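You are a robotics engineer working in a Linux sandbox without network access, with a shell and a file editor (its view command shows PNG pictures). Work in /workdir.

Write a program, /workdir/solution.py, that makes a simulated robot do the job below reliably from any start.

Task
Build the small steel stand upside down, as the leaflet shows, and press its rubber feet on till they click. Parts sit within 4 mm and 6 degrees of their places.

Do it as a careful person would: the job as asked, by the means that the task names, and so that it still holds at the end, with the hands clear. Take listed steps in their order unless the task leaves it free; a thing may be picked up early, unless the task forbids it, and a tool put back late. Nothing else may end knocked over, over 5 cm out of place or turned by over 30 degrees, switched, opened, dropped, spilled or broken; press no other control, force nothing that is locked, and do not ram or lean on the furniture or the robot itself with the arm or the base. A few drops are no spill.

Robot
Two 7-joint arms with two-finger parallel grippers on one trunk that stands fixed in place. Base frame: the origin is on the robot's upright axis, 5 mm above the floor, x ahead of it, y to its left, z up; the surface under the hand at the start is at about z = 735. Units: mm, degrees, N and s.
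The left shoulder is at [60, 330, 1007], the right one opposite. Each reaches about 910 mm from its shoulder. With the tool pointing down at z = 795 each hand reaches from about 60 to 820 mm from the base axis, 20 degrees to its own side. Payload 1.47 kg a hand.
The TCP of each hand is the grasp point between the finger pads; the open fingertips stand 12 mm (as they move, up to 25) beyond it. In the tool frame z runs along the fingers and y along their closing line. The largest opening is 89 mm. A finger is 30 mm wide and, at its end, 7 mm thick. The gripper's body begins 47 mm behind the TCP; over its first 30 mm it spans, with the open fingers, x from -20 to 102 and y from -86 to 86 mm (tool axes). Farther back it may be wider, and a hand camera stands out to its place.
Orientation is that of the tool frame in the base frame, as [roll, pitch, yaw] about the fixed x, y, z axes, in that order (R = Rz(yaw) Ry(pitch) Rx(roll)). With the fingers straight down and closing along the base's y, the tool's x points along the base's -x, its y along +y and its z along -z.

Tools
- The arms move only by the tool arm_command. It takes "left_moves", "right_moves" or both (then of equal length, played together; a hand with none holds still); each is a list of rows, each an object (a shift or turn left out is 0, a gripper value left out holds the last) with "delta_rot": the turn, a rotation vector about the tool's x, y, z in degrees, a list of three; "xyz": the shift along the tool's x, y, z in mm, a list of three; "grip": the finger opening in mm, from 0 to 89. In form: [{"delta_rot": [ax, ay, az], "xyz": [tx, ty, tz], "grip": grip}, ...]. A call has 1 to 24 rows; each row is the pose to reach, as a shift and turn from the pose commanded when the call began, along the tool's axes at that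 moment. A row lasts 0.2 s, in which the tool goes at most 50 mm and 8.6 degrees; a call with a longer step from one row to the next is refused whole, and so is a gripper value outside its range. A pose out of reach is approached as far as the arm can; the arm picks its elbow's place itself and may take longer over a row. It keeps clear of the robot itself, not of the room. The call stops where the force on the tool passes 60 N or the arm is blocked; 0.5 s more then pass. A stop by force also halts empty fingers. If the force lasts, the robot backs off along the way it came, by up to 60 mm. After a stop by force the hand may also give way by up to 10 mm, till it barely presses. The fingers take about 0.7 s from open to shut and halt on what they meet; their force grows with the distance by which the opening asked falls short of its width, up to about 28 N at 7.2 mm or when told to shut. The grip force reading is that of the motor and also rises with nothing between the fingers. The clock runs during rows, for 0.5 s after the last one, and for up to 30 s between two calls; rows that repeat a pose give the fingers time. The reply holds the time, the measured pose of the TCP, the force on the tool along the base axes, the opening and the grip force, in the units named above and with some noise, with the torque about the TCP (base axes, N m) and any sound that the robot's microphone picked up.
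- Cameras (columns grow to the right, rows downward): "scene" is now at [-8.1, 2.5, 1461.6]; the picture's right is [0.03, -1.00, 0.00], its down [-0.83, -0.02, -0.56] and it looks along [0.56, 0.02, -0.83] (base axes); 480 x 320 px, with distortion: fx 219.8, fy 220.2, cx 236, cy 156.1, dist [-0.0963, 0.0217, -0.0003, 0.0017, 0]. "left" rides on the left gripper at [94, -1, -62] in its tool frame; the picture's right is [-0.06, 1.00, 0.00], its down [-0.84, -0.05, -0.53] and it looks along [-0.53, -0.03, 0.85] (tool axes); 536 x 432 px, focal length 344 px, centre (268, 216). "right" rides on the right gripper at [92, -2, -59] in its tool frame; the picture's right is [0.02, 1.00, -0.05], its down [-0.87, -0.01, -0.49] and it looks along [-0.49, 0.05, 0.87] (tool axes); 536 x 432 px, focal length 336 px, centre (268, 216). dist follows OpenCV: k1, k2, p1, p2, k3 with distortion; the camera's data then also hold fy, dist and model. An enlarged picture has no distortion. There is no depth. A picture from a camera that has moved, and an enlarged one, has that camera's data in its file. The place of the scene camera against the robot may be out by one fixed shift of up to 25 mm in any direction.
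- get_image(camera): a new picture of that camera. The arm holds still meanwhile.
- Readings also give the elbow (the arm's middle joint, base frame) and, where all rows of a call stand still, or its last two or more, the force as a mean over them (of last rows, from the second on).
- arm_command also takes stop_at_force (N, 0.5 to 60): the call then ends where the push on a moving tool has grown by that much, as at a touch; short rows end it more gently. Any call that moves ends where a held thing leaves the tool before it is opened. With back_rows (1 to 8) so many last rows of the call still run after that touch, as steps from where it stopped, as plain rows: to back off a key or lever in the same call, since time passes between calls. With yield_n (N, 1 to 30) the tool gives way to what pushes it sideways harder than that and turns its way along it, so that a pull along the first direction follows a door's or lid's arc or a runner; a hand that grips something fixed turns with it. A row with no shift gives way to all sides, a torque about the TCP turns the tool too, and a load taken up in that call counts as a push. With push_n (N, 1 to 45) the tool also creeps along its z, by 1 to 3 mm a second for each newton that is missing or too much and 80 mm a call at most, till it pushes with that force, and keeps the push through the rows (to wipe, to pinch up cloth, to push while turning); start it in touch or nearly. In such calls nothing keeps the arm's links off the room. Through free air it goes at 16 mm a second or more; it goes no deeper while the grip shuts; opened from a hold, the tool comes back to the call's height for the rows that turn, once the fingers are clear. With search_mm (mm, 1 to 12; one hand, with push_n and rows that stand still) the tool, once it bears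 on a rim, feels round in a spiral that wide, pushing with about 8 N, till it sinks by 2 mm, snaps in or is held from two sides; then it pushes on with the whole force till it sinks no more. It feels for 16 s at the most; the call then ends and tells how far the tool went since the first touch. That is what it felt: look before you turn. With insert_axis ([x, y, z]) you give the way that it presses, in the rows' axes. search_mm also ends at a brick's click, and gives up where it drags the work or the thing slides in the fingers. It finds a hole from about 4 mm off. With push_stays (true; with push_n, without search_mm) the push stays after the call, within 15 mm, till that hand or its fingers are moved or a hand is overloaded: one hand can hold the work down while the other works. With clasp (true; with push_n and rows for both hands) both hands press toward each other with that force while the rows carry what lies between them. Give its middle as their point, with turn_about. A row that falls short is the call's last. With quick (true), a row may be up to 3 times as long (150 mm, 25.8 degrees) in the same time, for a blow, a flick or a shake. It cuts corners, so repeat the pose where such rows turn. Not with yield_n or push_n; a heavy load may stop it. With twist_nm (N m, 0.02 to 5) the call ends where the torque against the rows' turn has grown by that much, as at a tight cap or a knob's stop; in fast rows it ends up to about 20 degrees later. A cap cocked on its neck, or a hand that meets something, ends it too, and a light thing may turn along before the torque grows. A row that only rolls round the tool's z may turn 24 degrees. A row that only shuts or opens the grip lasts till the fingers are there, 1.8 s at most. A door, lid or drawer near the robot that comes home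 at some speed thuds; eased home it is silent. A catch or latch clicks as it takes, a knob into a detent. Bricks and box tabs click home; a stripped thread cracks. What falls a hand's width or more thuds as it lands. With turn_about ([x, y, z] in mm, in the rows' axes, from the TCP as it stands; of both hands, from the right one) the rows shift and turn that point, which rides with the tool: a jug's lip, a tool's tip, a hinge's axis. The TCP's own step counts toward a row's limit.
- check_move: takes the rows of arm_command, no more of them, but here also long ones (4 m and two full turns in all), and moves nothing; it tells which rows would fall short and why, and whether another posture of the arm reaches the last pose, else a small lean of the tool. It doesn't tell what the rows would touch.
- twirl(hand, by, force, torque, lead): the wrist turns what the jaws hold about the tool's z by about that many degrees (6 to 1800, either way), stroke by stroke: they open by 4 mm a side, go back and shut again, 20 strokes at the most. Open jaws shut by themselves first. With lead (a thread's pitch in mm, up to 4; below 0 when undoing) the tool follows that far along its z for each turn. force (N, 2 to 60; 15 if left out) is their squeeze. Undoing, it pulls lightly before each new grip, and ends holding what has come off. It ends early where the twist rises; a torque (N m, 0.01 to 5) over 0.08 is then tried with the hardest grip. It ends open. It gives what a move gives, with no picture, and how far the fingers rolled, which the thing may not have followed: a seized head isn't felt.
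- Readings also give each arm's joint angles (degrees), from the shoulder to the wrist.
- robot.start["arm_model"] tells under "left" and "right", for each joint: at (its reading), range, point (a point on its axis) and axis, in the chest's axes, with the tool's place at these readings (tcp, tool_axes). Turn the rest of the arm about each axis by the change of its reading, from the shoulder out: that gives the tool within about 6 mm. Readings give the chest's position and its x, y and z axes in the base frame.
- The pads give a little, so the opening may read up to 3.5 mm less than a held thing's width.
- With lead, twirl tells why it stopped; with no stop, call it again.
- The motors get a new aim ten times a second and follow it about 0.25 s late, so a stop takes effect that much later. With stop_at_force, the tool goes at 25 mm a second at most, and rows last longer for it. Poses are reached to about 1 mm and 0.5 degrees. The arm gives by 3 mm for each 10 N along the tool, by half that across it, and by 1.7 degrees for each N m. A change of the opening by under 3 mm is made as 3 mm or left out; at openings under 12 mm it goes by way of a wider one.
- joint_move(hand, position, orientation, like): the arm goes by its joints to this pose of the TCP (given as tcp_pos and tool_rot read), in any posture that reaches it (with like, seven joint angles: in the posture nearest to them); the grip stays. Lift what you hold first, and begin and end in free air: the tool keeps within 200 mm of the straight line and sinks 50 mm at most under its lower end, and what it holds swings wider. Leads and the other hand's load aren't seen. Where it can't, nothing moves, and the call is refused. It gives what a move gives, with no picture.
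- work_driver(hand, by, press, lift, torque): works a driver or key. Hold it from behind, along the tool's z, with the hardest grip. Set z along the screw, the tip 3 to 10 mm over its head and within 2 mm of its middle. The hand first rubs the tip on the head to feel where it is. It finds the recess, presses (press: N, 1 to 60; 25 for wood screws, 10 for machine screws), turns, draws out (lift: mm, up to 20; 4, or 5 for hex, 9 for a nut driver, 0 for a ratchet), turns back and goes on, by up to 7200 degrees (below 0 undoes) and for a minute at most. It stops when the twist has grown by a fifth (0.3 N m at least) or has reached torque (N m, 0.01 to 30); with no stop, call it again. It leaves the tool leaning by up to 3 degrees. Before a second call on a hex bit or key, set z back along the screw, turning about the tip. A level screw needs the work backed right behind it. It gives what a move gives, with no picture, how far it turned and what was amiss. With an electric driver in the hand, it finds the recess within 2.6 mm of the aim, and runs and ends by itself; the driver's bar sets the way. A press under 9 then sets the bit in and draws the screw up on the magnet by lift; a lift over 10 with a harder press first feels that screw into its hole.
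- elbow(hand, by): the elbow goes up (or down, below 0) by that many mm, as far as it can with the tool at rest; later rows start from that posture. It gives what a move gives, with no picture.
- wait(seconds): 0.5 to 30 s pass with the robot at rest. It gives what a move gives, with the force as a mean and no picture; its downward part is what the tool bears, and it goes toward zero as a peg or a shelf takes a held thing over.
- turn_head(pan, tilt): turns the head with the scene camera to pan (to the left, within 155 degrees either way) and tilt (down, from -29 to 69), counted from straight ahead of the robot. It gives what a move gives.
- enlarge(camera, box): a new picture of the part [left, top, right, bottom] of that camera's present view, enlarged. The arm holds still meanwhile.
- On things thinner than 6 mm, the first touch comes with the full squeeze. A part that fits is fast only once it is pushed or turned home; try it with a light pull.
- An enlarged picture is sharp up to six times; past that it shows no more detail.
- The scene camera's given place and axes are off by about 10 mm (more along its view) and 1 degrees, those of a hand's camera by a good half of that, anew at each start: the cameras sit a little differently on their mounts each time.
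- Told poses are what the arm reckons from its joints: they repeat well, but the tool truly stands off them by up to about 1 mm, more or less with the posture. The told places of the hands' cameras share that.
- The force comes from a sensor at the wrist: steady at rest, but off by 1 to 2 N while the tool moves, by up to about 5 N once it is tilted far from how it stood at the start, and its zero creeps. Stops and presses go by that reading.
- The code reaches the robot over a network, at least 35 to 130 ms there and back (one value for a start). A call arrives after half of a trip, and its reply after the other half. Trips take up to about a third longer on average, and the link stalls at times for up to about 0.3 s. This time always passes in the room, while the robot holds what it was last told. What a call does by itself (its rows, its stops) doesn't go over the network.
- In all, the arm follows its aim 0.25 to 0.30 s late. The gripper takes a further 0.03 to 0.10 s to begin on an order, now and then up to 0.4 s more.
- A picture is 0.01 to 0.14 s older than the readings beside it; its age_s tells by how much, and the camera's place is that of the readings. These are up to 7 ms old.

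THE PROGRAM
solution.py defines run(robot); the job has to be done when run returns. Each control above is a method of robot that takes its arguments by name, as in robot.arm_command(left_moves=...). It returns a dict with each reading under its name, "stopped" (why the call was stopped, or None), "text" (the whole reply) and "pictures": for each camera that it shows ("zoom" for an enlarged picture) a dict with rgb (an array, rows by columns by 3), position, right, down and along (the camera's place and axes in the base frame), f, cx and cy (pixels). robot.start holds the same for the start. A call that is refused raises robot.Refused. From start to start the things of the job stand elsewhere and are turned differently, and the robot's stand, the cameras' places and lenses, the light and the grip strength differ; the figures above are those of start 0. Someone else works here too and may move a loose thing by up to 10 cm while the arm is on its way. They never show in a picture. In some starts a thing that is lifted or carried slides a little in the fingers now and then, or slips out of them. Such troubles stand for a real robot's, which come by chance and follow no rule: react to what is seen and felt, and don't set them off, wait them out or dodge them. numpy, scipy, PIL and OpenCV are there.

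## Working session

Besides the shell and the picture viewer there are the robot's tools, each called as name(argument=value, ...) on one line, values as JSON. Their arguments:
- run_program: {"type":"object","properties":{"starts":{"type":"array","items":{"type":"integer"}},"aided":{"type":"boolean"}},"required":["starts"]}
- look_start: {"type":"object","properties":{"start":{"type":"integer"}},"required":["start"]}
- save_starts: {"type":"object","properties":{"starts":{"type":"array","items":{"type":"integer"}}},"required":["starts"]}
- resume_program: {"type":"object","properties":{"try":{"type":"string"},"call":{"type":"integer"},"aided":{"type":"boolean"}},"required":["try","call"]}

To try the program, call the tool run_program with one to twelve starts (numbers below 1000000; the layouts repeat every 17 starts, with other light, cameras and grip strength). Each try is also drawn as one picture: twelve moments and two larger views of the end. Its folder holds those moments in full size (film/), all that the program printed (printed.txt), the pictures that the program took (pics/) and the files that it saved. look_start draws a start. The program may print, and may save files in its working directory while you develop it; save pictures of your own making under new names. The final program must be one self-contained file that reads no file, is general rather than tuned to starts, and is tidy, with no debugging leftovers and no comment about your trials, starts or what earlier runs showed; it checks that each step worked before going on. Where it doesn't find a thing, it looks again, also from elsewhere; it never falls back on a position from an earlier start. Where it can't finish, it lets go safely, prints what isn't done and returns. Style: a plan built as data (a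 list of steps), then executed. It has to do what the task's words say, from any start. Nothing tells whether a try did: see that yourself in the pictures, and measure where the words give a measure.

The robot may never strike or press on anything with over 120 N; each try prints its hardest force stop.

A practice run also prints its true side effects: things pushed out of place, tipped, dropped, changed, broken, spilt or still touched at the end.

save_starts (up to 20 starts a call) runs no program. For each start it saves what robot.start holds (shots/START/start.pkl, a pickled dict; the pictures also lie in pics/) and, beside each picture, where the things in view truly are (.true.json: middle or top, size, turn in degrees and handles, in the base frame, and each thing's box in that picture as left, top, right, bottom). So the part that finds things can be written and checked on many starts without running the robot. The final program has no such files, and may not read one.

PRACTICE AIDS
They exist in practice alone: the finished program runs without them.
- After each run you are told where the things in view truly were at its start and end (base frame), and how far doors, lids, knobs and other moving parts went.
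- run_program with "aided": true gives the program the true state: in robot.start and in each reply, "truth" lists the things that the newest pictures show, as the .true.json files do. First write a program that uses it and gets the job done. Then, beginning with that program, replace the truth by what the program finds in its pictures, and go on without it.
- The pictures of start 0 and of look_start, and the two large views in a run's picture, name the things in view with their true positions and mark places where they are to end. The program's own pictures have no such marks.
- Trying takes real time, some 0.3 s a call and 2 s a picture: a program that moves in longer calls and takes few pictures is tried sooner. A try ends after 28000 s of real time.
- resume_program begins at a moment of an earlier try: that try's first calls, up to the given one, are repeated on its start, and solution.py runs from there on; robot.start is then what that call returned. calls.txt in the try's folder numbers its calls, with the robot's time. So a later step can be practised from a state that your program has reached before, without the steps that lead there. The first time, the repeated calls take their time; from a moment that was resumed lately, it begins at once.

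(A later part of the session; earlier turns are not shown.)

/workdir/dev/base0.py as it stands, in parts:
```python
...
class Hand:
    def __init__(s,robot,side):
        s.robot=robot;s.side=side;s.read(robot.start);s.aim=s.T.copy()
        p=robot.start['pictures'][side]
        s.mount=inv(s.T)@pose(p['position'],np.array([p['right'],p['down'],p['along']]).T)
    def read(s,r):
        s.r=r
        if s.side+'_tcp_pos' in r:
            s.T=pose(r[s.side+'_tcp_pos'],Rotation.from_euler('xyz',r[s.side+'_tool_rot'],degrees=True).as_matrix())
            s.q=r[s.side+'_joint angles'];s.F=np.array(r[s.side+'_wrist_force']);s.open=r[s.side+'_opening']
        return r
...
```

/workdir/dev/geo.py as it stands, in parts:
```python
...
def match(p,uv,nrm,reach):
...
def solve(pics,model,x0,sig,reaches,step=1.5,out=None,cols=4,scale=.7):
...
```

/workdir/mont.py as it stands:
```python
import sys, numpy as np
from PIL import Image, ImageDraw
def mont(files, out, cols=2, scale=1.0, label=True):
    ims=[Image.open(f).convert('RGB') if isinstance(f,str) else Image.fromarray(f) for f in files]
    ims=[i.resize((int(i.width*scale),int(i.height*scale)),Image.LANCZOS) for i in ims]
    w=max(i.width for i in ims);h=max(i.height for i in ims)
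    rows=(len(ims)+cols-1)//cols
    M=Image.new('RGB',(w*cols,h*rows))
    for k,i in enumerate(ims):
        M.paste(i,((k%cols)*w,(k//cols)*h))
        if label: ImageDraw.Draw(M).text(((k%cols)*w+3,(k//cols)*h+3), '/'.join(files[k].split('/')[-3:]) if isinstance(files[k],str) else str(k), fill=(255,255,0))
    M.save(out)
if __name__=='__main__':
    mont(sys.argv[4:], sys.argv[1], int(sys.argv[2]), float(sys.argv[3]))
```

```bash
mkdir -p /workdir/src && cd /workdir
cat > src/a_geometry.py <<'EOF'
"""Builds the small steel stand upside down and presses its rubber feet on.

Every part is a known set of boxes. Its pose is found by laying the edges of those boxes on
the edges in the hand cameras' pictures, and every grasp is checked against the same boxes.
Poses are 4 x 4 matrices in the base frame; units are mm, degrees and N.
"""
import itertools

import cv2
import numpy as np
from scipy.spatial.transform import Rotation

inv = np.linalg.inv
norm = np.linalg.norm
UP = np.array([0.0, 0.0, 1.0])
SIGNS = (-1, 1)


# ---------------------------------------------------------------------------- geometry

def unit(v):
    return v / np.maximum(norm(v, axis=-1, keepdims=True), 1e-9)


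def shift(x=0.0, y=0.0, z=0.0):
    pose = np.eye(4)
    pose[:3, 3] = x, y, z
    return pose


def turn(x=0.0, y=0.0, z=0.0):
    """The pose that turns by a rotation vector."""
    return nudge(np.array([0.0, 0.0, 0.0, x, y, z]))


def nudge(six):
    """Poses from rows of three shifts and a rotation vector."""
    poses = np.tile(np.eye(4), six.shape[:-1] + (1, 1))
    poses[..., :3, :3] = Rotation.from_rotvec(six[..., 3:6], degrees=True).as_matrix()
    poses[..., :3, 3] = six[..., :3]
    return poses


def turn_of(pose):
    return Rotation.from_matrix(pose[:3, :3]).as_rotvec(degrees=True)


def placed(pose, point):
    """The same orientation at another point."""
    return shift(*(point - pose[:3, 3])) @ pose


def apply(pose, points):
    return np.asarray(points, float) @ pose[:3, :3].T + pose[:3, 3]


def heading(v):
    return np.degrees(np.arctan2(v[1], v[0]))


def angle(a, b):
    return np.degrees(np.arccos(np.clip(unit(a) @ unit(b), -1, 1)))


def tool_down(yaw, lean=0.0):
    """Fingers down with the camera toward yaw; a lean above 0 lifts the camera's side."""
    return turn(z=yaw) @ turn(y=-lean) @ turn(x=180)


def box(x0, x1, y0, y1, z0, z1):
    return [[min(x0, x1), min(y0, y1), z0], [max(x0, x1), max(y0, y1), z1]]


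def block(half_x, half_y, z0, z1, x=0.0, y=0.0):
    return box(x - half_x, x + half_x, y - half_y, y + half_y, z0, z1)


def ring(outer, inner, z0, z1, x=0.0, y=0.0):
    """Four walls; outer and inner are half widths, as one number or as an x, y pair."""
    (ox, oy), (ix, iy) = np.broadcast_to(outer, 2), np.broadcast_to(inner, 2)
    return ([box(x + s * ix, x + s * ox, y - oy, y + oy, z0, z1) for s in SIGNS]
            + [box(x - ix, x + ix, y + s * iy, y + s * oy, z0, z1) for s in SIGNS])


def corners(boxes):
    ends = np.array(list(itertools.product((0, 1), repeat=3)))
    return np.where(ends, boxes[:, None, 1], boxes[:, None, 0])


def screened(boxes, points, eye):
    """Which points the boxes hide from the eye."""
    ray = (eye - points + 1e-9)[:, None]
    a, b = ((boxes[:, end] - points[:, None]) / ray for end in (0, 1))
    enter = np.maximum(np.minimum(a, b).max(-1), 0)
    leave = np.minimum(np.maximum(a, b).min(-1), 1)
    return (leave > enter + 1e-4).any(1)


class Solids:
    """Boxes at their poses, for finding how much room there is between two such sets."""

    def __init__(self, bodies):
        self.middle = np.vstack([apply(pose, boxes.mean(1)) for boxes, pose in bodies])
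        self.half = np.vstack([(boxes[:, 1] - boxes[:, 0]) / 2 for boxes, _ in bodies])
        self.axes = np.vstack([[pose[:3, :3].T] * len(boxes) for boxes, pose in bodies])

    def gaps(self, other, pose=np.eye(4), enough=25.0):
        """For each of these boxes, moved by pose: its least gap to the other set."""
        middle, axes = apply(pose, self.middle), self.axes @ pose[:3, :3].T
        apart = other.middle - middle[:, None]
        span = (abs(axes) * self.half[..., None]).sum(1)[:, None]
        span = span + (abs(other.axes) * other.half[..., None]).sum(1)
        i, j = np.nonzero((abs(apart) - span).max(-1) < enough)
        a, b = axes[i], other.axes[j]
        across = np.cross(a[:, :, None], b[:, None]).reshape(-1, 9, 3)
        lines = np.concatenate([a, b, unit(across + 1e-6)], 1).transpose(0, 2, 1)
        gap = (abs(apart[i, j][:, None] @ lines) - self.half[i][:, None] @ abs(a @ lines)
               - other.half[j][:, None] @ abs(b @ lines))
        gaps = np.full(len(middle), enough)
        np.minimum.at(gaps, i, gap.max(-1)[:, 0])
        return gaps


class Shape:
    """A rigid body made of boxes, with points along its outer edges."""

    SIGHT_LINES = unit(np.array([v for v in itertools.product((-3, -1.4, -0.4, 0.4, 1.4, 3), repeat=3)
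                                 if max(map(abs, v)) == 3]))

    def __init__(self, boxes, spacing):
        self.boxes = np.array(boxes, float)
        self.hull = np.array([[self.boxes[:, 0].min(0), self.boxes[:, 1].max(0)]])
        self.middle = self.hull[0].mean(0)
        self.size = self.hull[0, 1] - self.hull[0, 0]
        self.radius = norm(self.size) / 2
        points, ways = [], []
        for (low, high), axis in itertools.product(self.boxes, range(3)):
            way, u, v = np.roll(np.eye(3), -axis, 0)
            count = max(1, round((high - low)[axis] / spacing))
            line = np.outer((np.arange(count) + 0.5) / count, way)
            for corner in (0, u, v, u + v):
                edge = low + (line + corner) * (high - low)
                filled = sum(self.holds(edge + 0.02 * (s * u + t * v)) for s in SIGNS for t in SIGNS)
                points += list(edge[filled == 1])
                ways += [way] * int((filled == 1).sum())
        self.points, self.ways = np.array(points), np.array(ways)
        shown = np.array([~screened(self.boxes, self.points, self.middle + 1000 * line)
                          for line in self.SIGHT_LINES])
        often = np.flatnonzero(shown.mean(0) > 0.25)
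        self.few = often[np.linspace(0, len(often) - 1, 72).astype(int)]
        self.few_shown = shown[:, self.few]

    def holds(self, points):
        within = (points[:, None] > self.boxes[:, 0]) & (points[:, None] < self.boxes[:, 1])
        return within.all(-1).any(-1).astype(int)


# ---------------------------------------------------------------------------- the kit
# Sizes at scale 1; the kit's own scale is measured on the frame. A part's origin is the middle
# of its underside as it sits in the upside-down stand.

SPAN = np.array([112.0, 82.0])
CORNERS = [SPAN * (sx, sy) for sy in (1, -1) for sx in SIGNS]
SOCKET_TOP, LEG_TOP = 39.8, 173.0
BOARD = block(430, 190, -12, 0)
HOLDERS = [block(17, 17, 0, 25, s * 315, y) for s in SIGNS for y in (52, 132)]
CHOCKS = [block(20, 20, 0, 9, *(corner + 11 * np.sign(corner))) for corner in CORNERS]


def rail_boxes(reach):
    boxes = [block(reach - 16, 16, 0, 3)]
    for s in SIGNS:
        boxes += ring(16, 10.87, 0, 3, x=s * reach)
        boxes.append(box(30 - reach, reach - 30, s * 13.6, s * 16, 3, 13.8))
    return boxes


KIT = {
    "frame": (ring(SPAN + 15.55, SPAN + 13.0, 0, 24.8) + ring(SPAN + 13.0, SPAN - 13.5, 0, 2.9)
              + [wall for c in CORNERS for wall in ring(13.05, 11.75, 2.9, SOCKET_TOP, *c)]),
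    "leg": ring(10, 8.6, 0, 170) + ring(14, 10, 105, 108),
    "long rail": rail_boxes(SPAN[0]),
    "short rail": rail_boxes(SPAN[1]),
    "sleeve": ring(13.05, 11.45, 0, 41),
    "foot": ring(14, 11.4, 0, 15) + [block(14, 14, 15, 19.7)],
}
EOF
cat > src/b_view.py <<'EOF'


# ---------------------------------------------------------------------------- pictures

def camera_pose(picture):
    pose = shift(*picture["position"])
    axes = np.array([picture["right"], picture["down"], picture["along"]]).T
    pose[:3, :3] = Rotation.from_matrix(axes).as_matrix()
    return pose


def sample(image, pixels):
    pixels = pixels.astype(np.float32)
    return cv2.remap(image, pixels[..., 0], pixels[..., 1], cv2.INTER_LINEAR,
                     borderMode=cv2.BORDER_REPLICATE)


class View:
    """One picture from a hand camera, with the camera's pose and the fingers that are in it."""

    DIRECTIONS = 8

    def __init__(self, picture, correction, fingers):
        self.rgb = np.asarray(picture["rgb"])
        self.size = np.array(self.rgb.shape[1::-1])
        self.focal = picture["f"]
        self.centre = np.array([picture["cx"], picture["cy"]]) - 0.5
        self.told = camera_pose(picture)
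        self.pose = self.told @ correction
        self.fingers = fingers
        self.tone = cv2.GaussianBlur(16 * np.sqrt(self.rgb.astype(np.float32) + 4), (0, 0), 0.8)
        self.ridges = {}

    def project(self, points, pose=None):
        local = apply(inv(self.pose if pose is None else pose), points)
        return self.focal * local[..., :2] / np.maximum(local[..., 2:], 1) + self.centre

    def covers(self, pixels, border=3):
        return ((pixels > border) & (pixels < self.size - 1 - border)).all(-1)

    def pixel_size(self, point):
        return max(apply(inv(self.pose), point)[2], 30) / self.focal

    def on_plane(self, pixels, z):
        """Where the rays through these pixels meet the level z."""
        flat = (np.asarray(pixels) - self.centre) / self.focal
        rays = flat @ self.pose[:3, :2].T + self.pose[:3, 2]
        return self.pose[:3, 3] + rays * (z - self.pose[2, 3]) / np.minimum(rays[..., 2:], -0.05)

    def silhouette(self, bodies, grow=0):
        mask = np.zeros(self.rgb.shape[:2], np.uint8)
        for boxes, pose in bodies:
            for pixels in self.project(apply(pose, corners(boxes))):
                outline = cv2.convexHull(np.clip(pixels, -2e4, 2e4).round().astype(np.int32))
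                cv2.fillConvexPoly(mask, outline, 1)
        return cv2.dilate(mask, np.ones((2 * grow + 1,) * 2, np.uint8)) > 0

    def sees(self, points, bodies):
        """Which points are in the picture and hidden neither by the bodies nor by the fingers."""
        seen = self.covers(self.project(points))
        for boxes, pose in [*bodies, self.fingers]:
            local = inv(pose)
            seen[seen] = ~screened(boxes, apply(local, points[seen]), apply(local, self.pose[:3, 3]))
        return seen

    def blue(self):
        return self.tone[..., 2] > 1.1 * self.tone[..., 0]

    def edges_near(self, points, ways, reach):
        """Looks across model edges, up to reach mm, for the edges in the picture.

        Gives the pixels found, the normals that were followed, and where there was an edge.
        """
        pixels = self.project(points)
        along = unit(self.project(points + 0.1 * ways) - pixels)
        normals = along[:, ::-1] * (1, -1)
        reach = max(1.5, reach / self.pixel_size(points.mean(0)))
        steps = np.arange(-int(reach) - 2, int(reach) + 3)
        line = pixels[:, None] + steps[:, None] * normals[:, None]
        strips = [sample(self.tone, line + aside * along[:, None]) for aside in (-2, 0, 2)]
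        profile = sum(strips) / 3
        slope = norm(profile[:, 2:] - profile[:, :-2], axis=-1) / 2
        askew = norm(strips[2] - strips[0], axis=-1)[:, 2:-2] / 4
        before, here, after, steps = slope[:, :-2], slope[:, 1:-1], slope[:, 2:], steps[2:-2]
        peak = (here >= before) & (here > after) & (here > 3.0) & (here > 2 * askew)
        merit = peak * np.minimum(here, 15) * np.exp(-1.5 * (steps / reach) ** 2)
        best = np.arange(len(points)), merit.argmax(1)
        bend = np.minimum(before[best] - 2 * here[best] + after[best], -1e-6)
        offset = steps[best[1]] + 0.5 * (before[best] - after[best]) / bend
        return pixels + offset[:, None] * normals, normals, peak[best]


def fit_edges(shape, views, model, leeway, reaches, bodies=()):
    """Finds the numbers for which a shape's edges lie on those in the views.

    model(numbers) gives the shape's pose and the cameras' poses; leeway is how far each number
    is expected to be from 0. Gives the numbers and the share of edge points that found an edge.
    """
    leeway = np.asarray(leeway, float)
    free = np.eye(len(leeway))
    x, support = np.zeros(len(leeway)), 0.0
    for stage, reach in enumerate(reaches):
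        pose, cameras = model(x * leeway)
        points, ways = apply(pose, shape.points), shape.ways @ pose[:3, :3].T
        for view, camera in zip(views, cameras):
            view.pose = camera
        if stage % 3 == 0:
            shown = [np.flatnonzero(view.sees(points, [(shape.boxes, pose), *bodies])) for view in views]
        matches = []
        for k, (view, seen) in enumerate(zip(views, shown)):
            if len(seen):
                pixels, normals, found = view.edges_near(points[seen], ways[seen], reach)
                slack = max(0.4, 0.25 * reach / view.pixel_size(points[seen].mean(0)))
                matches.append((k, shape.points[seen[found]], pixels[found], normals[found] / slack))
        if sum(len(match[1]) for match in matches) < 12:
            return x * leeway, 0.0

        def misfit(x):
            pose, cameras = model(x * leeway)
            return np.concatenate([((views[k].project(apply(pose, own), cameras[k]) - pixels) * normals).sum(1)
                                   for k, own, pixels, normals in matches])

        errors = misfit(x)
        slopes = np.array([(misfit(x + 1e-4 * step) - errors) / 1e-4 for step in free])
        for _ in range(5):
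            weighted = slopes / (1 + errors ** 2) / 4
            step = -np.linalg.solve(weighted @ slopes.T + free, weighted @ errors + x)
            x, errors = x + step, errors + step @ slopes
        support = (abs(errors) < 2.5).sum() / sum(map(len, shown))
    return x * leeway, support


def narrowing(reach):
    return [r for r in (10, 7, 5, 3.5, 2.5, 1.8, 1.2, 0.8, 0.5, 0.3) if r <= reach]


def refine(shape, pose, views, leeway, reach, bodies=()):
    """The pose near the given one that fits the views best, and its support.

    leeway: three shifts and three turns, in the shape's axes and about its middle.
    """
    def moved(six):
        return pose @ shift(*shape.middle) @ nudge(six) @ shift(*-shape.middle)

    cameras = [view.pose for view in views]
    six, support = fit_edges(shape, views, lambda x: (moved(x), cameras), leeway, narrowing(reach), bodies)
    return moved(six), support


def spot_frame(view, level):
    """Finds the frame as a blue rectangle; gives its rough pose and scale, or None."""
    cell = 3.0
    steps = cell * np.arange(-130, 131)
    grid = np.stack([*np.meshgrid(steps, steps, indexing="ij"), np.zeros((len(steps),) * 2)], -1)
    ground = grid + view.on_plane(view.centre, level + 10)
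    pixels = view.project(ground)
    blue = sample(view.blue().astype(np.float32), pixels) * view.covers(pixels)
    best, found = 0.55, None
    for yaw, scale in itertools.product(range(-180, 0, 3), (0.86, 0.91, 0.96, 1.01, 1.06)):
        outside = (abs(apply(turn(z=-yaw), grid[70:-70, 70:-70])[..., :2]) / scale - SPAN).max(-1)
        band, beside = abs(outside) < 14, (abs(outside) > 18) & (abs(outside) < 30)
        merit = cv2.filter2D(blue, -1, band / band.sum() - beside / beside.sum(),
                             borderType=cv2.BORDER_CONSTANT)
        if merit.max() > best:
            x, y, _ = ground[np.unravel_index(merit.argmax(), merit.shape)]
            best, found = merit.max(), (shift(x, y, level) @ turn(z=yaw), scale)
    return found


def calibrate(shape, pose, scale, views, scale_leeway):
    """Fits the frame's pose and scale and the error of the camera's mount to views from all round."""
    def model(x):
        size = np.diag([scale + x[12]] * 3 + [1])
        return pose @ nudge(x[:6]) @ size, [view.told @ nudge(x[6:12]) for view in views]

    leeway = [10, 10, 15, 0.05, 0.05, 3, 5, 5, 5, 0.6, 0.6, 0.6, scale_leeway]
    x, support = fit_edges(shape, views, model, leeway, [14, 14, 10, 7, 5, 3.5, 2.5] + narrowing(3.5))
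    return pose @ nudge(x[:6]), scale + x[12], nudge(x[6:12]), support
EOF
cat > dev/lib.py <<'EOF'
import sys,glob,json,pickle,time
sys.path.insert(0,'/workdir')
from mont import mont
from PIL import Image
for _f in sorted(glob.glob('/workdir/src/[a-y]_*.py')): exec(compile(open(_f).read(),_f,'exec'))
np.set_printoptions(precision=2,suppress=True,linewidth=170)
def loadpic(stem):
    p=json.load(open(stem+'.json'));p['rgb']=np.array(Image.open(stem+'.png').convert('RGB'));return p
def overlay(view,items,im=None):
    im=view.rgb.copy() if im is None else im
    for shape,pose in items:
        P=apply(pose,shape.points);P=P[view.sees(P,[(shape.boxes,pose)])]
        for u in view.project(P): cv2.circle(im,tuple((u*16).round().astype(int)),10,(255,255,0),-1,cv2.LINE_AA,4)
    return im
EOF
cat > dev/t1.py <<'EOF'
from lib import *
def fingers(p):
    w=p['open']/2;tip=np.sqrt(55**2-(w-9)**2)-30
    return np.array([box(-17,17,s*(w-1),s*(w+20),-47,tip+2) for s in SIGNS]),p['T']
t0=time.time();sh=Shape(KIT['frame'],4);print(time.time()-t0,len(sh.points))
ims=[]
for s in range(1,13):
    f=sorted(glob.glob(f'/workdir/runs/007_start{s}/pics/*_right.png'))[1]
    v=View(loadpic(f[:-4]),np.eye(4),None);t0=time.time()
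    r=spot_frame(v,750);print(s,r and (r[0][:3,3],heading(r[0][:,0]).round(),r[1]),round(time.time()-t0,1));ims.append(v.rgb)
L=pickle.load(open('/workdir/runs/007_start11/log.pkl','rb'))['pics']
P,s=spot_frame(View(L[0],np.eye(4),None),750)
for tag in('cal','calz'):
  for side in('right','left'):
    V=[View(p,np.eye(4),fingers(p)) for p in L if p['tag']==tag and p['side']==side];t0=time.time()
    Q,k,c,sup=calibrate(sh,P,s,V,.04);print(side,Q[:3,3],heading(Q[:,0]),k,c[:3,3],turn_of(c),sup,time.time()-t0)
mont([p['rgb'] for p in L if p['tag']=='survey'],'/workdir/pics/m1.png',4,.7)
EOF
cd dev; python3 t1.py; cut -c1-200 ../runs/007_start11/moves.txt | sed 's/ err.*\] q / q /; s/ F .*open [0-9.]*//'
```

```text
0.5556530952453613 1286
1 (array([ 439.43, -116.43,  750.  ]), np.float64(-90.0), 0.96) 1.0
2 (array([496.44, -71.02, 750.  ]), np.float64(-93.0), 1.01) 1.1
3 (array([549.97, -29.77, 750.  ]), np.float64(-87.0), 0.96) 1.1
4 (array([532.3 , -29.64, 750.  ]), np.float64(-84.0), 1.06) 1.1
5 (array([ 560.36, -102.24,  750.  ]), np.float64(-99.0), 1.01) 1.0
6 (array([ 412.58, -112.28,  750.  ]), np.float64(-90.0), 1.01) 1.1
7 (array([400.88, -38.71, 750.  ]), np.float64(-90.0), 0.96) 1.1
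8 (array([495.44, -29.04, 750.  ]), np.float64(-90.0), 1.01) 1.1
9 (array([604.34, -43.16, 750.  ]), np.float64(-93.0), 0.96) 1.1
10 (array([549.66, -34.51, 750.  ]), np.float64(-87.0), 1.01) 1.1
11 (array([482.3, -87.5, 750. ]), np.float64(-93.0), 0.96) 1.0
12 (array([547.9 , -29.09, 750.  ]), np.float64(-87.0), 0.96) 1.0
right [485.38 -84.74 741.72] -92.66440886867788 0.9628092188034444 [-0.74 -0.37  3.93] [0.21 0.64 0.2 ] 0.7435951725598137 0.28518009185791016
left [485.43 -84.04 741.54] -92.73636192215302 0.966159155724334 [ 1.78 -1.52  5.22] [-0.16 -0.16  0.36] 0.7003051881993896 0.2800168991088867
right [485.38 -84.78 741.84] -92.67144358880739 0.9631773225147479 [-1.05 -0.04  3.75] [0.27 0.71 0.21] 0.8238636363636364 0.29332423210144043
left [485.4  -84.08 741.63] -92.8623218912767 0.9655368001446331 [ 2.1  -1.64  5.5 ] [-0.18 -0.21  0.46] 0.7999145846679478 0.29529809951782227
go left t=10.5 at [ 430.7  316.1 1099.7] q [  11  -21   -7  116   -2   85 -176] elbow [7.0, 347.0, 1298.8] 
go left t=15.8 at [ 379.9  400.2 1100.1] q [-25 -29   9 122   5  87 -17] elbow [-24.9, 280.1, 1287.9] 
go right t=19.8 at [ 501.6  -74.4 1122.5] q [ 27  -3  -9 102  29  74 -78] elbow [94.9, -321.0, 1301.9] 
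go right t=23.2 at [410.4 -40.  968.8] q [  37   -3    3  120    0   63 -111] elbow [89.1, -305.0, 1301.9] 
go right t=26.8 at [ 483.3 -109.1 1113.5] q [ 24 -11  -8 111  28  70 -77] elbow [60.9, -338.2, 1305.0] 
go right t=29.8 at [ 440.  -100.9  930.4] q [  1 -21  36 157  14   6   5] elbow [-4.0, -300.1, 1296.0] 
go right t=35.5 at [ 423.5 -247.3 1009.6] q [-42 -33  41 133  32  74  94] elbow [-11.0, -219.0, 1274.0] 
go right t=38.3 at [ 496.3 -118.3  952.5] q [-38  15  73 113 -27  68 116] elbow [164.0, -346.9, 1284.9] 
go right t=40.9 at [ 392.6 -135.4 1043.5] q [-41 -13  79 108 -13  94 127] elbow [53.0, -256.2, 1294.9] 
go right t=42.8 at [ 572.6 -135.4 1043.6] q [-110  -42  118   70    5   96  103] elbow [175.1, -145.1, 1210.0] 
go right t=44.8 at [ 572.9 -296.  1043.4] q [-105  -28  107   94   -5   79   95] elbow [147.1, -195.9, 1258.0] 
go right t=46.6 at [ 392.4 -295.5 1043.2] q [-39 -38  51 129  -4  80  95] elbow [-33.0, -201.1, 1259.0] 
go right t=48.7 at [ 392.9 -456.  1043. ] q [-44 -36  34 138 -13  65  81] elbow [-17.1, -213.1, 1269.0] 
go right t=50.6 at [ 573.1 -455.8 1044. ] q [-50  12  55 100 -43  80 105] elbow [151.1, -372.0, 1287.0] 
go right t=54.6 at [ 379.8 -439.6 1100.2] q [-38 -28  14 120   7  87 -26] elbow [-4.9, -263.0, 1290.1] 
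go left t=59.7 at [415.3 -97.4 978.6] q [  20   19   36   94  -12   70 -106] elbow [178.0, 255.0, 1270.0] 
go left t=63.4 at [ 482.7  -33.1 1115.3] q [  4   6  28  93  26  71 -74] elbow [134.9, 301.1, 1294.0] 
go left t=66.6 at [429.9 -51.3 930.1] q [-25  -2  69 139 -29   8  38] elbow [87.1, 288.0, 1301.0] 
go left t=72.2 at [ 477.    74.  1025.5] q [-32  -4  58 111  13  66 117] elbow [87.9, 295.0, 1301.1] 
go left t=75.0 at [500.5 -69.2 959.6] q [  9  37  53  81 -38  82 121] elbow [251.9, 256.9, 1222.0] 
go left t=77.6 at [ 402.5  -40.4 1047. ] q [ 28  34  45  66 -35 116 155] elbow [213.9, 206.1, 1229.8] 
go left t=79.0 at [ 492.4  -40.3 1046.3] q [ 43  55  34  24 -48 128 137] elbow [235.0, 129.1, 1138.9] 
go left t=81.1 at [ 492.   119.8 1046.1] q [  0  19  47  87 -34 102 137] elbow [188.9, 291.8, 1273.0] 
go left t=83.2 at [ 312.3  119.5 1046.3] q [ -1 -17  47 116  -9  96 134] elbow [6.8, 290.8, 1297.1] 
go left t=85.0 at [ 312.2  279.6 1046.5] q [  0 -39  26 137 -12  89 110] elbow [-87.0, 308.0, 1264.9] 
go left t=87.1 at [ 492.3  279.2 1045.6] q [ -9  -3  30 109 -26  85 116] elbow [95.1, 309.0, 1302.0] 
go left t=91.0 at [ 289.8  400.5 1100.2] q [ 10 -48 -16 132 -12  95  -1] elbow [-119.8, 377.9, 1238.8] 
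```

View /workdir/pics/m1.png

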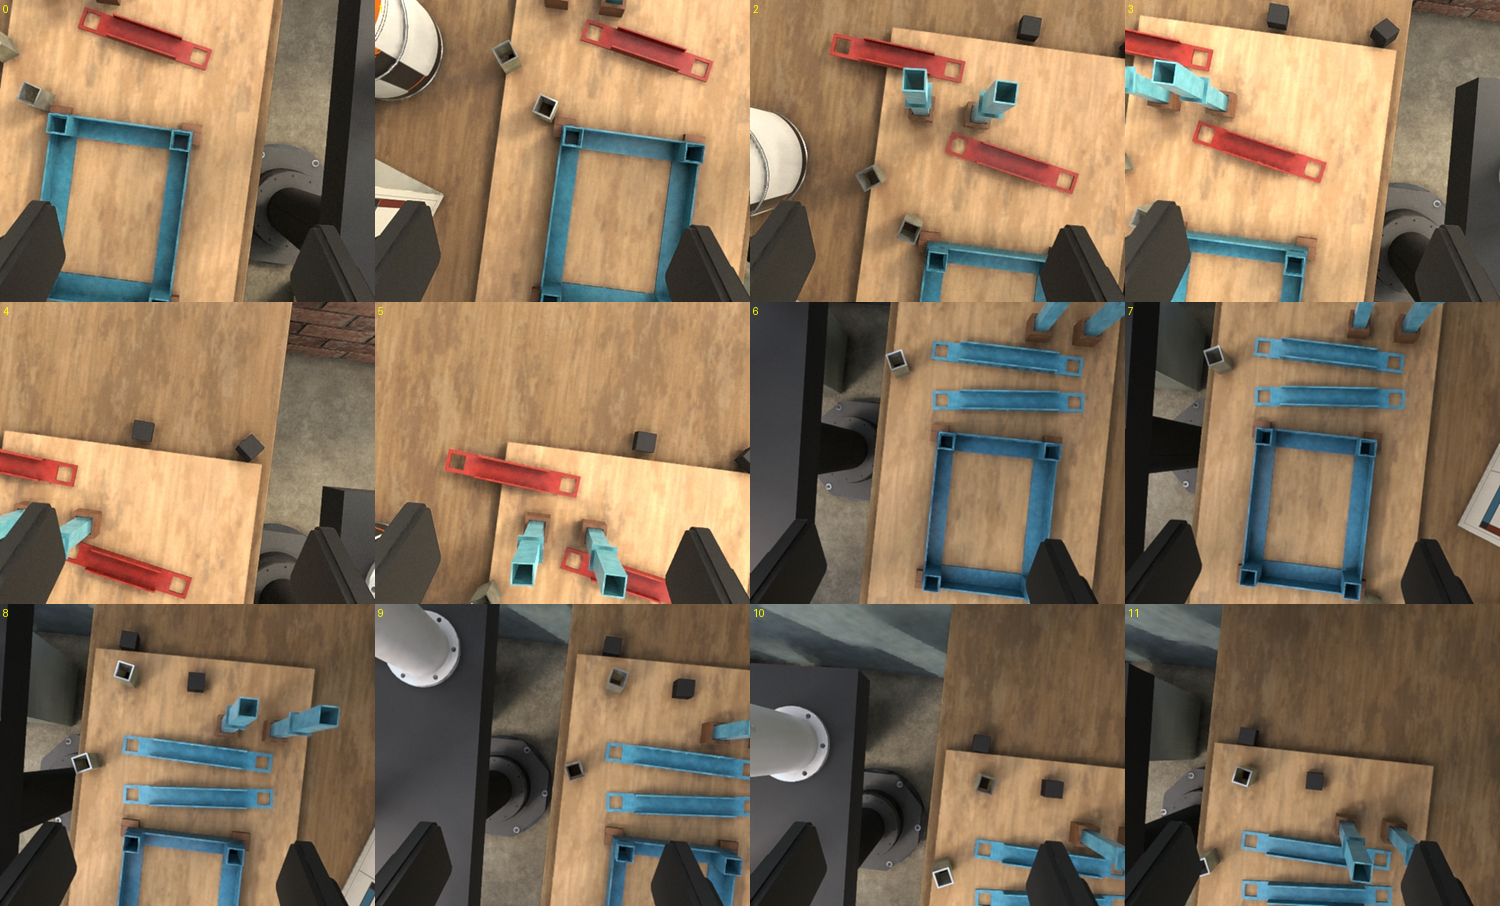

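```bash
cd /workdir && cat > src/d_hand.py <<'EOF'


# ---------------------------------------------------------------------------- the hands

WIDE = 89.0


class Trouble(Exception):
    """A step did not go as it should."""


def fingertip(opening):
    """How far the fingertips stand beyond the TCP: they swing on links 55 mm long."""
    return np.sqrt(55.0 ** 2 - (opening / 2 - 9) ** 2) - 30


def hand_boxes(opening):
    """The hand in the tool's axes; the first two boxes are the fingertips."""
    half, tip = opening / 2, fingertip(opening)
    return np.array([box(-15, 15, s * half, s * (half + 7), tip - 20, tip) for s in SIGNS]
                    + [box(-15, 15, s * half, s * (half + 13), tip - 42, tip - 20) for s in SIGNS]
                    + [box(-15, 15, s * half, s * (half + 36), -47, tip - 42) for s in SIGNS]
                    + [block(20, half + 45, -77, -47), block(40, 68, -150, -77),
                       box(70, 115, -22, 22, -95, -47), box(40, 110, -12, 12, -120, -85),
                       block(50, 50, -300, -150)])


def swing(pose):
    """The turn that takes straight down to the tool's z, and the yaw that is left after it."""
    tilt = unit(np.cross(-UP, pose[:3, 2])) * angle(-UP, pose[:3, 2])
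    return tilt, heading((turn(*-tilt) @ pose)[:, 0])


class Hand:
    """One arm with its gripper and camera. Every move starts from the measured pose."""

    def __init__(self, robot, side):
        self.robot, self.side = robot, side
        self.sign = 1 if side == "left" else -1
        self.sounds = []
        self.read(robot.start)
        joints = np.array(robot.start["arm_model"][side]["point"])
        self.shoulder = robot.start["chest position"] + joints[1]
        self.upper_arm, self.forearm = norm(joints[3] - joints[1]), norm(joints[4] - joints[3])
        self.correction = np.eye(4)
        self.lens = View(robot.start["pictures"][side], self.correction, None)
        self.told_mount = inv(self.pose) @ self.lens.told

    @property
    def mount(self):
        return self.told_mount @ self.correction

    def read(self, reply):
        self.pose = shift(*reply[f"{self.side}_tcp_pos"])
        self.pose[:3, :3] = Rotation.from_euler("xyz", reply[f"{self.side}_tool_rot"], degrees=True).as_matrix()
        self.opening = reply[f"{self.side}_opening"]
        self.force = np.array(reply[f"{self.side}_wrist_force"])
        self.roll = self.sign * reply[f"{self.side}_joint angles"][6]
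        self.sounds += [line for line in reply["text"].splitlines() if line.startswith("heard")]

    def command(self, rows, **options):
        reply = self.robot.arm_command(**{f"{self.side}_moves": rows}, **options)
        self.read(reply)
        return reply["stopped"]

    def posture(self, pose):
        """With the elbow up: the wrist's place, its bend and the roll of the last joint."""
        z = pose[:3, 2]
        offset = unit((pose[:3, 3] - self.shoulder) * (1, 1, 0))
        for _ in range(3):
            wrist = pose[:3, 3] - 247 * z - 76 * offset
            out = wrist - self.shoulder
            cosine = (out @ out + self.forearm ** 2 - self.upper_arm ** 2) / (2 * norm(out) * self.forearm)
            slope = np.arcsin(out[2] / norm(out)) - np.arccos(np.clip(cosine, -1, 1)) - np.radians(12.7)
            forearm = unit(out * (1, 1, 0)) * np.cos(slope) + UP * np.sin(slope)
            offset = unit(forearm - (forearm @ z) * z)
        return wrist, angle(forearm, z), heading(offset @ pose[:3, :2])

    def strain(self, pose):
        """How awkward a pose is for the arm: about 0 if easy, infinite if out of its range."""
        wrist, bend, roll = self.posture(pose)
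        reach = norm(wrist - self.shoulder)
        shares = np.clip([(reach - 540) / 95, (260 - reach) / 90, (40 - bend) / 24, (bend - 115) / 35,
                          (abs(roll) - 70) / 90, (self.sign * wrist[1] - 520) / 160], 0, None)
        return shares @ shares if shares.max() < 1 else np.inf

    def yaw_change(self, target):
        """The turn to the target, the way round that the last joint allows."""
        yaws = []
        for pose, roll in (self.pose, self.roll), (target, self.posture(target)[2]):
            near = heading(pose[:3, 3] - self.shoulder) + roll
            yaws.append(near + (swing(pose)[1] - near + 180) % 360 - 180)
        return yaws[1] - yaws[0]

    def move(self, target, stride=42.0, rest=0, **options):
        """Goes straight to the target; gives the reason if it was stopped on the way."""
        (tilt, yaw), start = swing(self.pose), self.pose[:3, 3]
        way, tilting, yawing = target[:3, 3] - start, swing(target)[0] - tilt, self.yaw_change(target)
        count = int(max(norm(way) / stride, (norm(tilting) + abs(yawing)) / 7.5)) + 1
        path = [shift(*(start + u * way)) @ turn(*(tilt + u * tilting)) @ tool_down(yaw + u * yawing)
                for u in np.arange(1, count + 1) / count] + [target] * rest
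        for first in range(0, len(path), 24):
            steps = [inv(self.pose) @ pose for pose in path[first:first + 24]]
            if norm(steps[0][:3, 3]) > 49 or norm(turn_of(steps[0])) > 8.4:
                return self.move(target, stride, rest, **options)
            stopped = self.command([{"xyz": step[:3, 3].tolist(), "delta_rot": turn_of(step).tolist()}
                                    for step in steps], **options)
            if stopped:
                return stopped
        return None

    def go(self, target, stride=42.0, rest=0):
        """A move through free air that has to arrive."""
        for _ in range(3):
            stopped = self.move(target, stride, rest)
            if stopped:
                raise Trouble(f"the {self.side} arm {stopped}")
            if norm(self.pose[:3, 3] - target[:3, 3]) < 5 and norm(turn_of(inv(self.pose) @ target)) < 2:
                return
        raise Trouble(f"the {self.side} arm fell short of its aim")

    def grip(self, opening):
        self.command([{"grip": float(opening)}])

    def look(self, points=None):
        """A picture: the whole view, or the part round the given points enlarged."""
        if points is None:
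            picture = self.robot.get_image(camera=self.side)["pictures"][self.side]
        else:
            size = self.lens.size
            pixels = np.clip(self.lens.project(points, self.pose @ self.mount).reshape(-1, 2), 0, size)
            half = size / 2 * np.clip((np.ptp(pixels, axis=0) / size).max(), 1 / 6, 0.98)
            middle = np.clip((pixels.min(0) + pixels.max(0)) / 2, half, size - half)
            part = [int(round(edge)) for edge in (*(middle - half), *(middle + half))]
            picture = self.robot.enlarge(camera=self.side, box=part)["pictures"]["zoom"]
        fingers = hand_boxes(self.opening + 1.5)[:6] + [[-1, 0, 0], [1, 0, 1]]
        return View(picture, self.correction, (fingers, self.pose))

    def aim_camera(self, point, distance, choices):
        """Points the camera at a point, with the easiest of the (yaw, lean, cost) choices."""
        def cost(option):
            return option[1] + self.strain(option[0]) + abs(self.yaw_change(option[0])) / 400

        options = []
        for yaw, lean, extra in choices:
            ahead = tool_down(yaw, lean) @ self.mount @ shift(z=distance)
            options.append((shift(*(point - ahead[:3, 3])) @ tool_down(yaw, lean), extra))
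        best = min(options, key=cost)
        if not np.isfinite(cost(best)):
            raise Trouble(f"the {self.side} camera cannot be brought to look there")
        self.go(best[0], rest=1)
EOF
cat > dev/hook.py <<'EOF'

# ---- dev hooks
import pickle, time, traceback
np.set_printoptions(precision=2, suppress=True, linewidth=200)
LOG=[]; TAG=['']; TRACE=open('trace.txt','w')
def trace(*a): print(*a,file=TRACE,flush=True)
_vinit=View.__init__
def _v(self,picture,correction,fingers):
    _vinit(self,picture,correction,fingers); self.n=len(LOG)
    LOG.append(dict(picture=picture,correction=correction,fingers=fingers,tag=TAG[0])); trace('  pic',self.n,'f',picture['f'])
View.__init__=_v
_read=Hand.read
def _r(self,reply):
    _read(self,reply); w,b,r=self.posture(self.pose); self.last=reply
    trace(f"  {self.side[0]} t={reply['t']}",self.pose[:3,3],'tilt',swing(self.pose)[0][:2].round(1),'yaw',round(swing(self.pose)[1],1),'q',np.round(reply[self.side+'_joint angles']).astype(int),f'est b{b:.0f} r{r*self.sign:.0f} d{norm(w-self.shoulder):.0f}','F',self.force,'o',self.opening,[l for l in reply['text'].splitlines() if not l.startswith(('left','right','chest','head','t:'))] or '')
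Hand.read=_r
def save_log(**kw):
    for e in LOG: e['picture']=dict(e['picture'],rgb=None)
    pickle.dump(dict(log=LOG,**kw),open('log.pkl','wb'))
EOF
cat > dev/e5.py <<'EOF'
def run(robot):
  try:
    R=Hand(robot,'right');L=Hand(robot,'left');sh=Shape(KIT['frame'],4)
    park=lambda H:shift(380,420*H.sign,1100)@tool_down(0)
    L.go(park(L));allround=lambda lean:[(y,lean,0) for y in range(0,360,15)]
    TAG[0]='over';R.aim_camera(np.array([500,-50,750.]),470,allround(30));F,s=spot_frame(R.look(),750)
    for H in(R,L):
        fr=F[:3,3]+[0,0,15];az=heading(fr-H.shoulder);V=[];TAG[0]='cal'
        for dy,lean,d in [(125,0,320),(60,30,450),(0,15,270),(-65,-10,330),(-130,15,400)]:
            H.aim_camera(fr,d,[(az-H.sign*dy*k,lean+e,abs(e)/15+3*(1-k)) for k in(1,.85,.7) for e in range(-10,31,5)])
            V.append(H.look(apply(F,corners(sh.hull)*s*1.12)))
        F,s,H.correction,sup=calibrate(sh,F,s,V,.04);trace('CAL',H.side,F[:3,3],heading(F[:,0]),s,H.correction[:3,3],turn_of(H.correction),sup)
        TAG[0]='survey'
        for k,y in enumerate((80,240,400)):
            for x in ((100,-80) if k%2 else (-80,100)):
                H.aim_camera(apply(F,[-H.sign*y,x,0]),400,allround(30));H.look()
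        H.go(park(H))
    if HANDPICS:
        TAG[0]='hand'
        P=np.array([450,-80,1000.]);R.go(shift(*P)@tool_down(0))
        L.go(shift(430,130,1130)@tool_down(90,-50))
        for yaw,g in [(0,89),(90,89),(90,45),(90,26),(-90,0)]:
            R.go(shift(*P)@tool_down(yaw),rest=1);R.grip(g);L.look();LOG[-1]['other']=(R.pose,R.opening)
  except Exception: print(traceback.format_exc()[-300:])
  finally: save_log(F=F,s=s)
EOF
cat >> dev/lib.py <<'EOF'
def loadrun(d):
    D=pickle.load(open(d+'/log.pkl','rb'));files=sorted(f for f in glob.glob(d+'/pics/*.png') if '/000_' not in f)
    files=sorted(files,key=lambda f:int(f.split('/')[-1].split('_')[0]))
    for e,f in zip(D['log'][2:],files): e['file']=f
    return D
def view(e):
    return View(dict(e['picture'],rgb=np.array(Image.open(e['file']).convert('RGB'))),e['correction'],e['fingers'])
EOF
(cat src/[a-y]_*.py dev/hook.py dev/e5.py; echo "HANDPICS=True") > solution.py
```

```text
(no output)
```

run_program(starts=[9])

```text
start 9: the program crashed; ended at 0 s after 0 calls; force stops 0; side effects: none; picture: runs/008_start9/film.png
truly, at the start (base frame, mm): stand leg middle [667.0, 253.0, 839.0], turned 86.0 degrees; square sleeve middle [602.0, 409.0, 768.0], turned -74.0 degrees; stand leg middle [629.0, -338.0, 839.0], turned 86.0 degrees; square sleeve middle [719.0, -395.0, 779.0], turned 130.0 degrees; stand leg middle [704.0, -342.0, 839.0], turned 86.0 degrees; square sleeve middle [611.0, -420.0, 779.0], turned 137.0 degrees; stand leg middle [742.0, 248.0, 839.0], turned 86.0 degrees; square sleeve middle [723.0, 330.0, 779.0], turned -92.0 degrees; long rail middle [612.0, 134.0, 766.0], turned 176.0 degrees; long rail middle [627.0, 198.0, 766.0], turned -179.0 degrees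; short rail middle [473.0, -483.0, 762.0], turned -89.0 degrees; short rail middle [735.0, -73.0, 766.0], turned -88.0 degrees; rubber foot middle [579.0, 290.0, 769.0], turned -161.0 degrees; rubber foot middle [422.0, -52.0, 769.0], turned 36.0 degrees; rubber foot middle [414.0, -238.0, 769.0], turned -128.0 degrees; rubber foot middle [674.0, 327.0, 769.0], turned 138.0 degrees
truly, at the end (base frame, mm): stand leg middle [667.0, 253.0, 839.0], turned 86.0 degrees; square sleeve middle [602.0, 409.0, 768.0], turned -74.0 degrees; stand leg middle [629.0, -338.0, 839.0], turned 86.0 degrees; square sleeve middle [719.0, -395.0, 779.0], turned 130.0 degrees; stand leg middle [704.0, -342.0, 839.0], turned 86.0 degrees; square sleeve middle [611.0, -420.0, 779.0], turned 137.0 degrees; stand leg middle [742.0, 248.0, 839.0], turned 86.0 degrees; square sleeve middle [723.0, 330.0, 779.0], turned -92.0 degrees; long rail middle [612.0, 134.0, 766.0], turned 176.0 degrees; long rail middle [627.0, 198.0, 766.0], turned -179.0 degrees; short rail middle [473.0, -483.0, 762.0], turned -89.0 degrees; short rail middle [735.0, -73.0, 766.0], turned -88.0 degrees; rubber foot middle [579.0, 290.0, 769.0], turned -161.0 degrees; rubber foot middle [422.0, -52.0, 769.0], turned 36.0 degrees; rubber foot middle [414.0, -238.0, 769.0], turned -128.0 degrees; rubber foot middle [674.0, 327.0, 769.0], turned 138.0 degrees
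f.posture(self.pose); self.last=reply
                             ~~~~~~~~~~~~^^^^^^^^^^^
  File "solution.py", line 433, in posture
    offset = unit((pose[:3, 3] - self.shoulder) * (1, 1, 0))
                                 ^^^^^^^^^^^^^
AttributeError: 'Hand' object has no attribute 'shoulder'

Traceback (most recent call last):
  File "solution.py", line 559, in run
    finally: save_log(F=F,s=s)
                        ^
UnboundLocalError: cannot access local variable 'F' where it is not associated with a value
```

```bash
cd /workdir/dev; D=$(ls -d ../runs/* | tail -1); grep -v pic $D/trace.txt | sed 's/ F .* o / o /' | cut -c1-170; cat > t2.py <<EOF
from lib import *
D=loadrun('$D');ims=[]
for e in D['log']:
    if e['tag']=='hand':
        v=view(e);im=cv2.resize(v.rgb,None,fx=1.4,fy=1.4);T,o=e['other']
        for c in v.project(apply(T,corners(hand_boxes(o)))):
            for i,j in itertools.combinations(range(8),2):
                if bin(i^j).count('1')==1: cv2.line(im,tuple((c[i]*1.4).astype(int)),tuple((c[j]*1.4).astype(int)),(255,255,0),1)
        ims.append(np.ascontiguousarray(im[::-1,::-1][:,110:-110]))
mont(ims,'/workdir/pics/m1.png',3,1)
EOF
python3 t2.py
```

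```text
Traceback (most recent call last):
  File "/workdir/dev/t2.py", line 2, in <module>
    D=loadrun('../runs/008_start9');ims=[]
  File "/workdir/dev/lib.py", line 16, in loadrun
    D=pickle.load(open(d+'/log.pkl','rb'));files=sorted(f for f in glob.glob(d+'/pics/*.png') if '/000_' not in f)
                  ~~~~^^^^^^^^^^^^^^^^^^^
FileNotFoundError: [Errno 2] No such file or directory: '../runs/008_start9/log.pkl'
```

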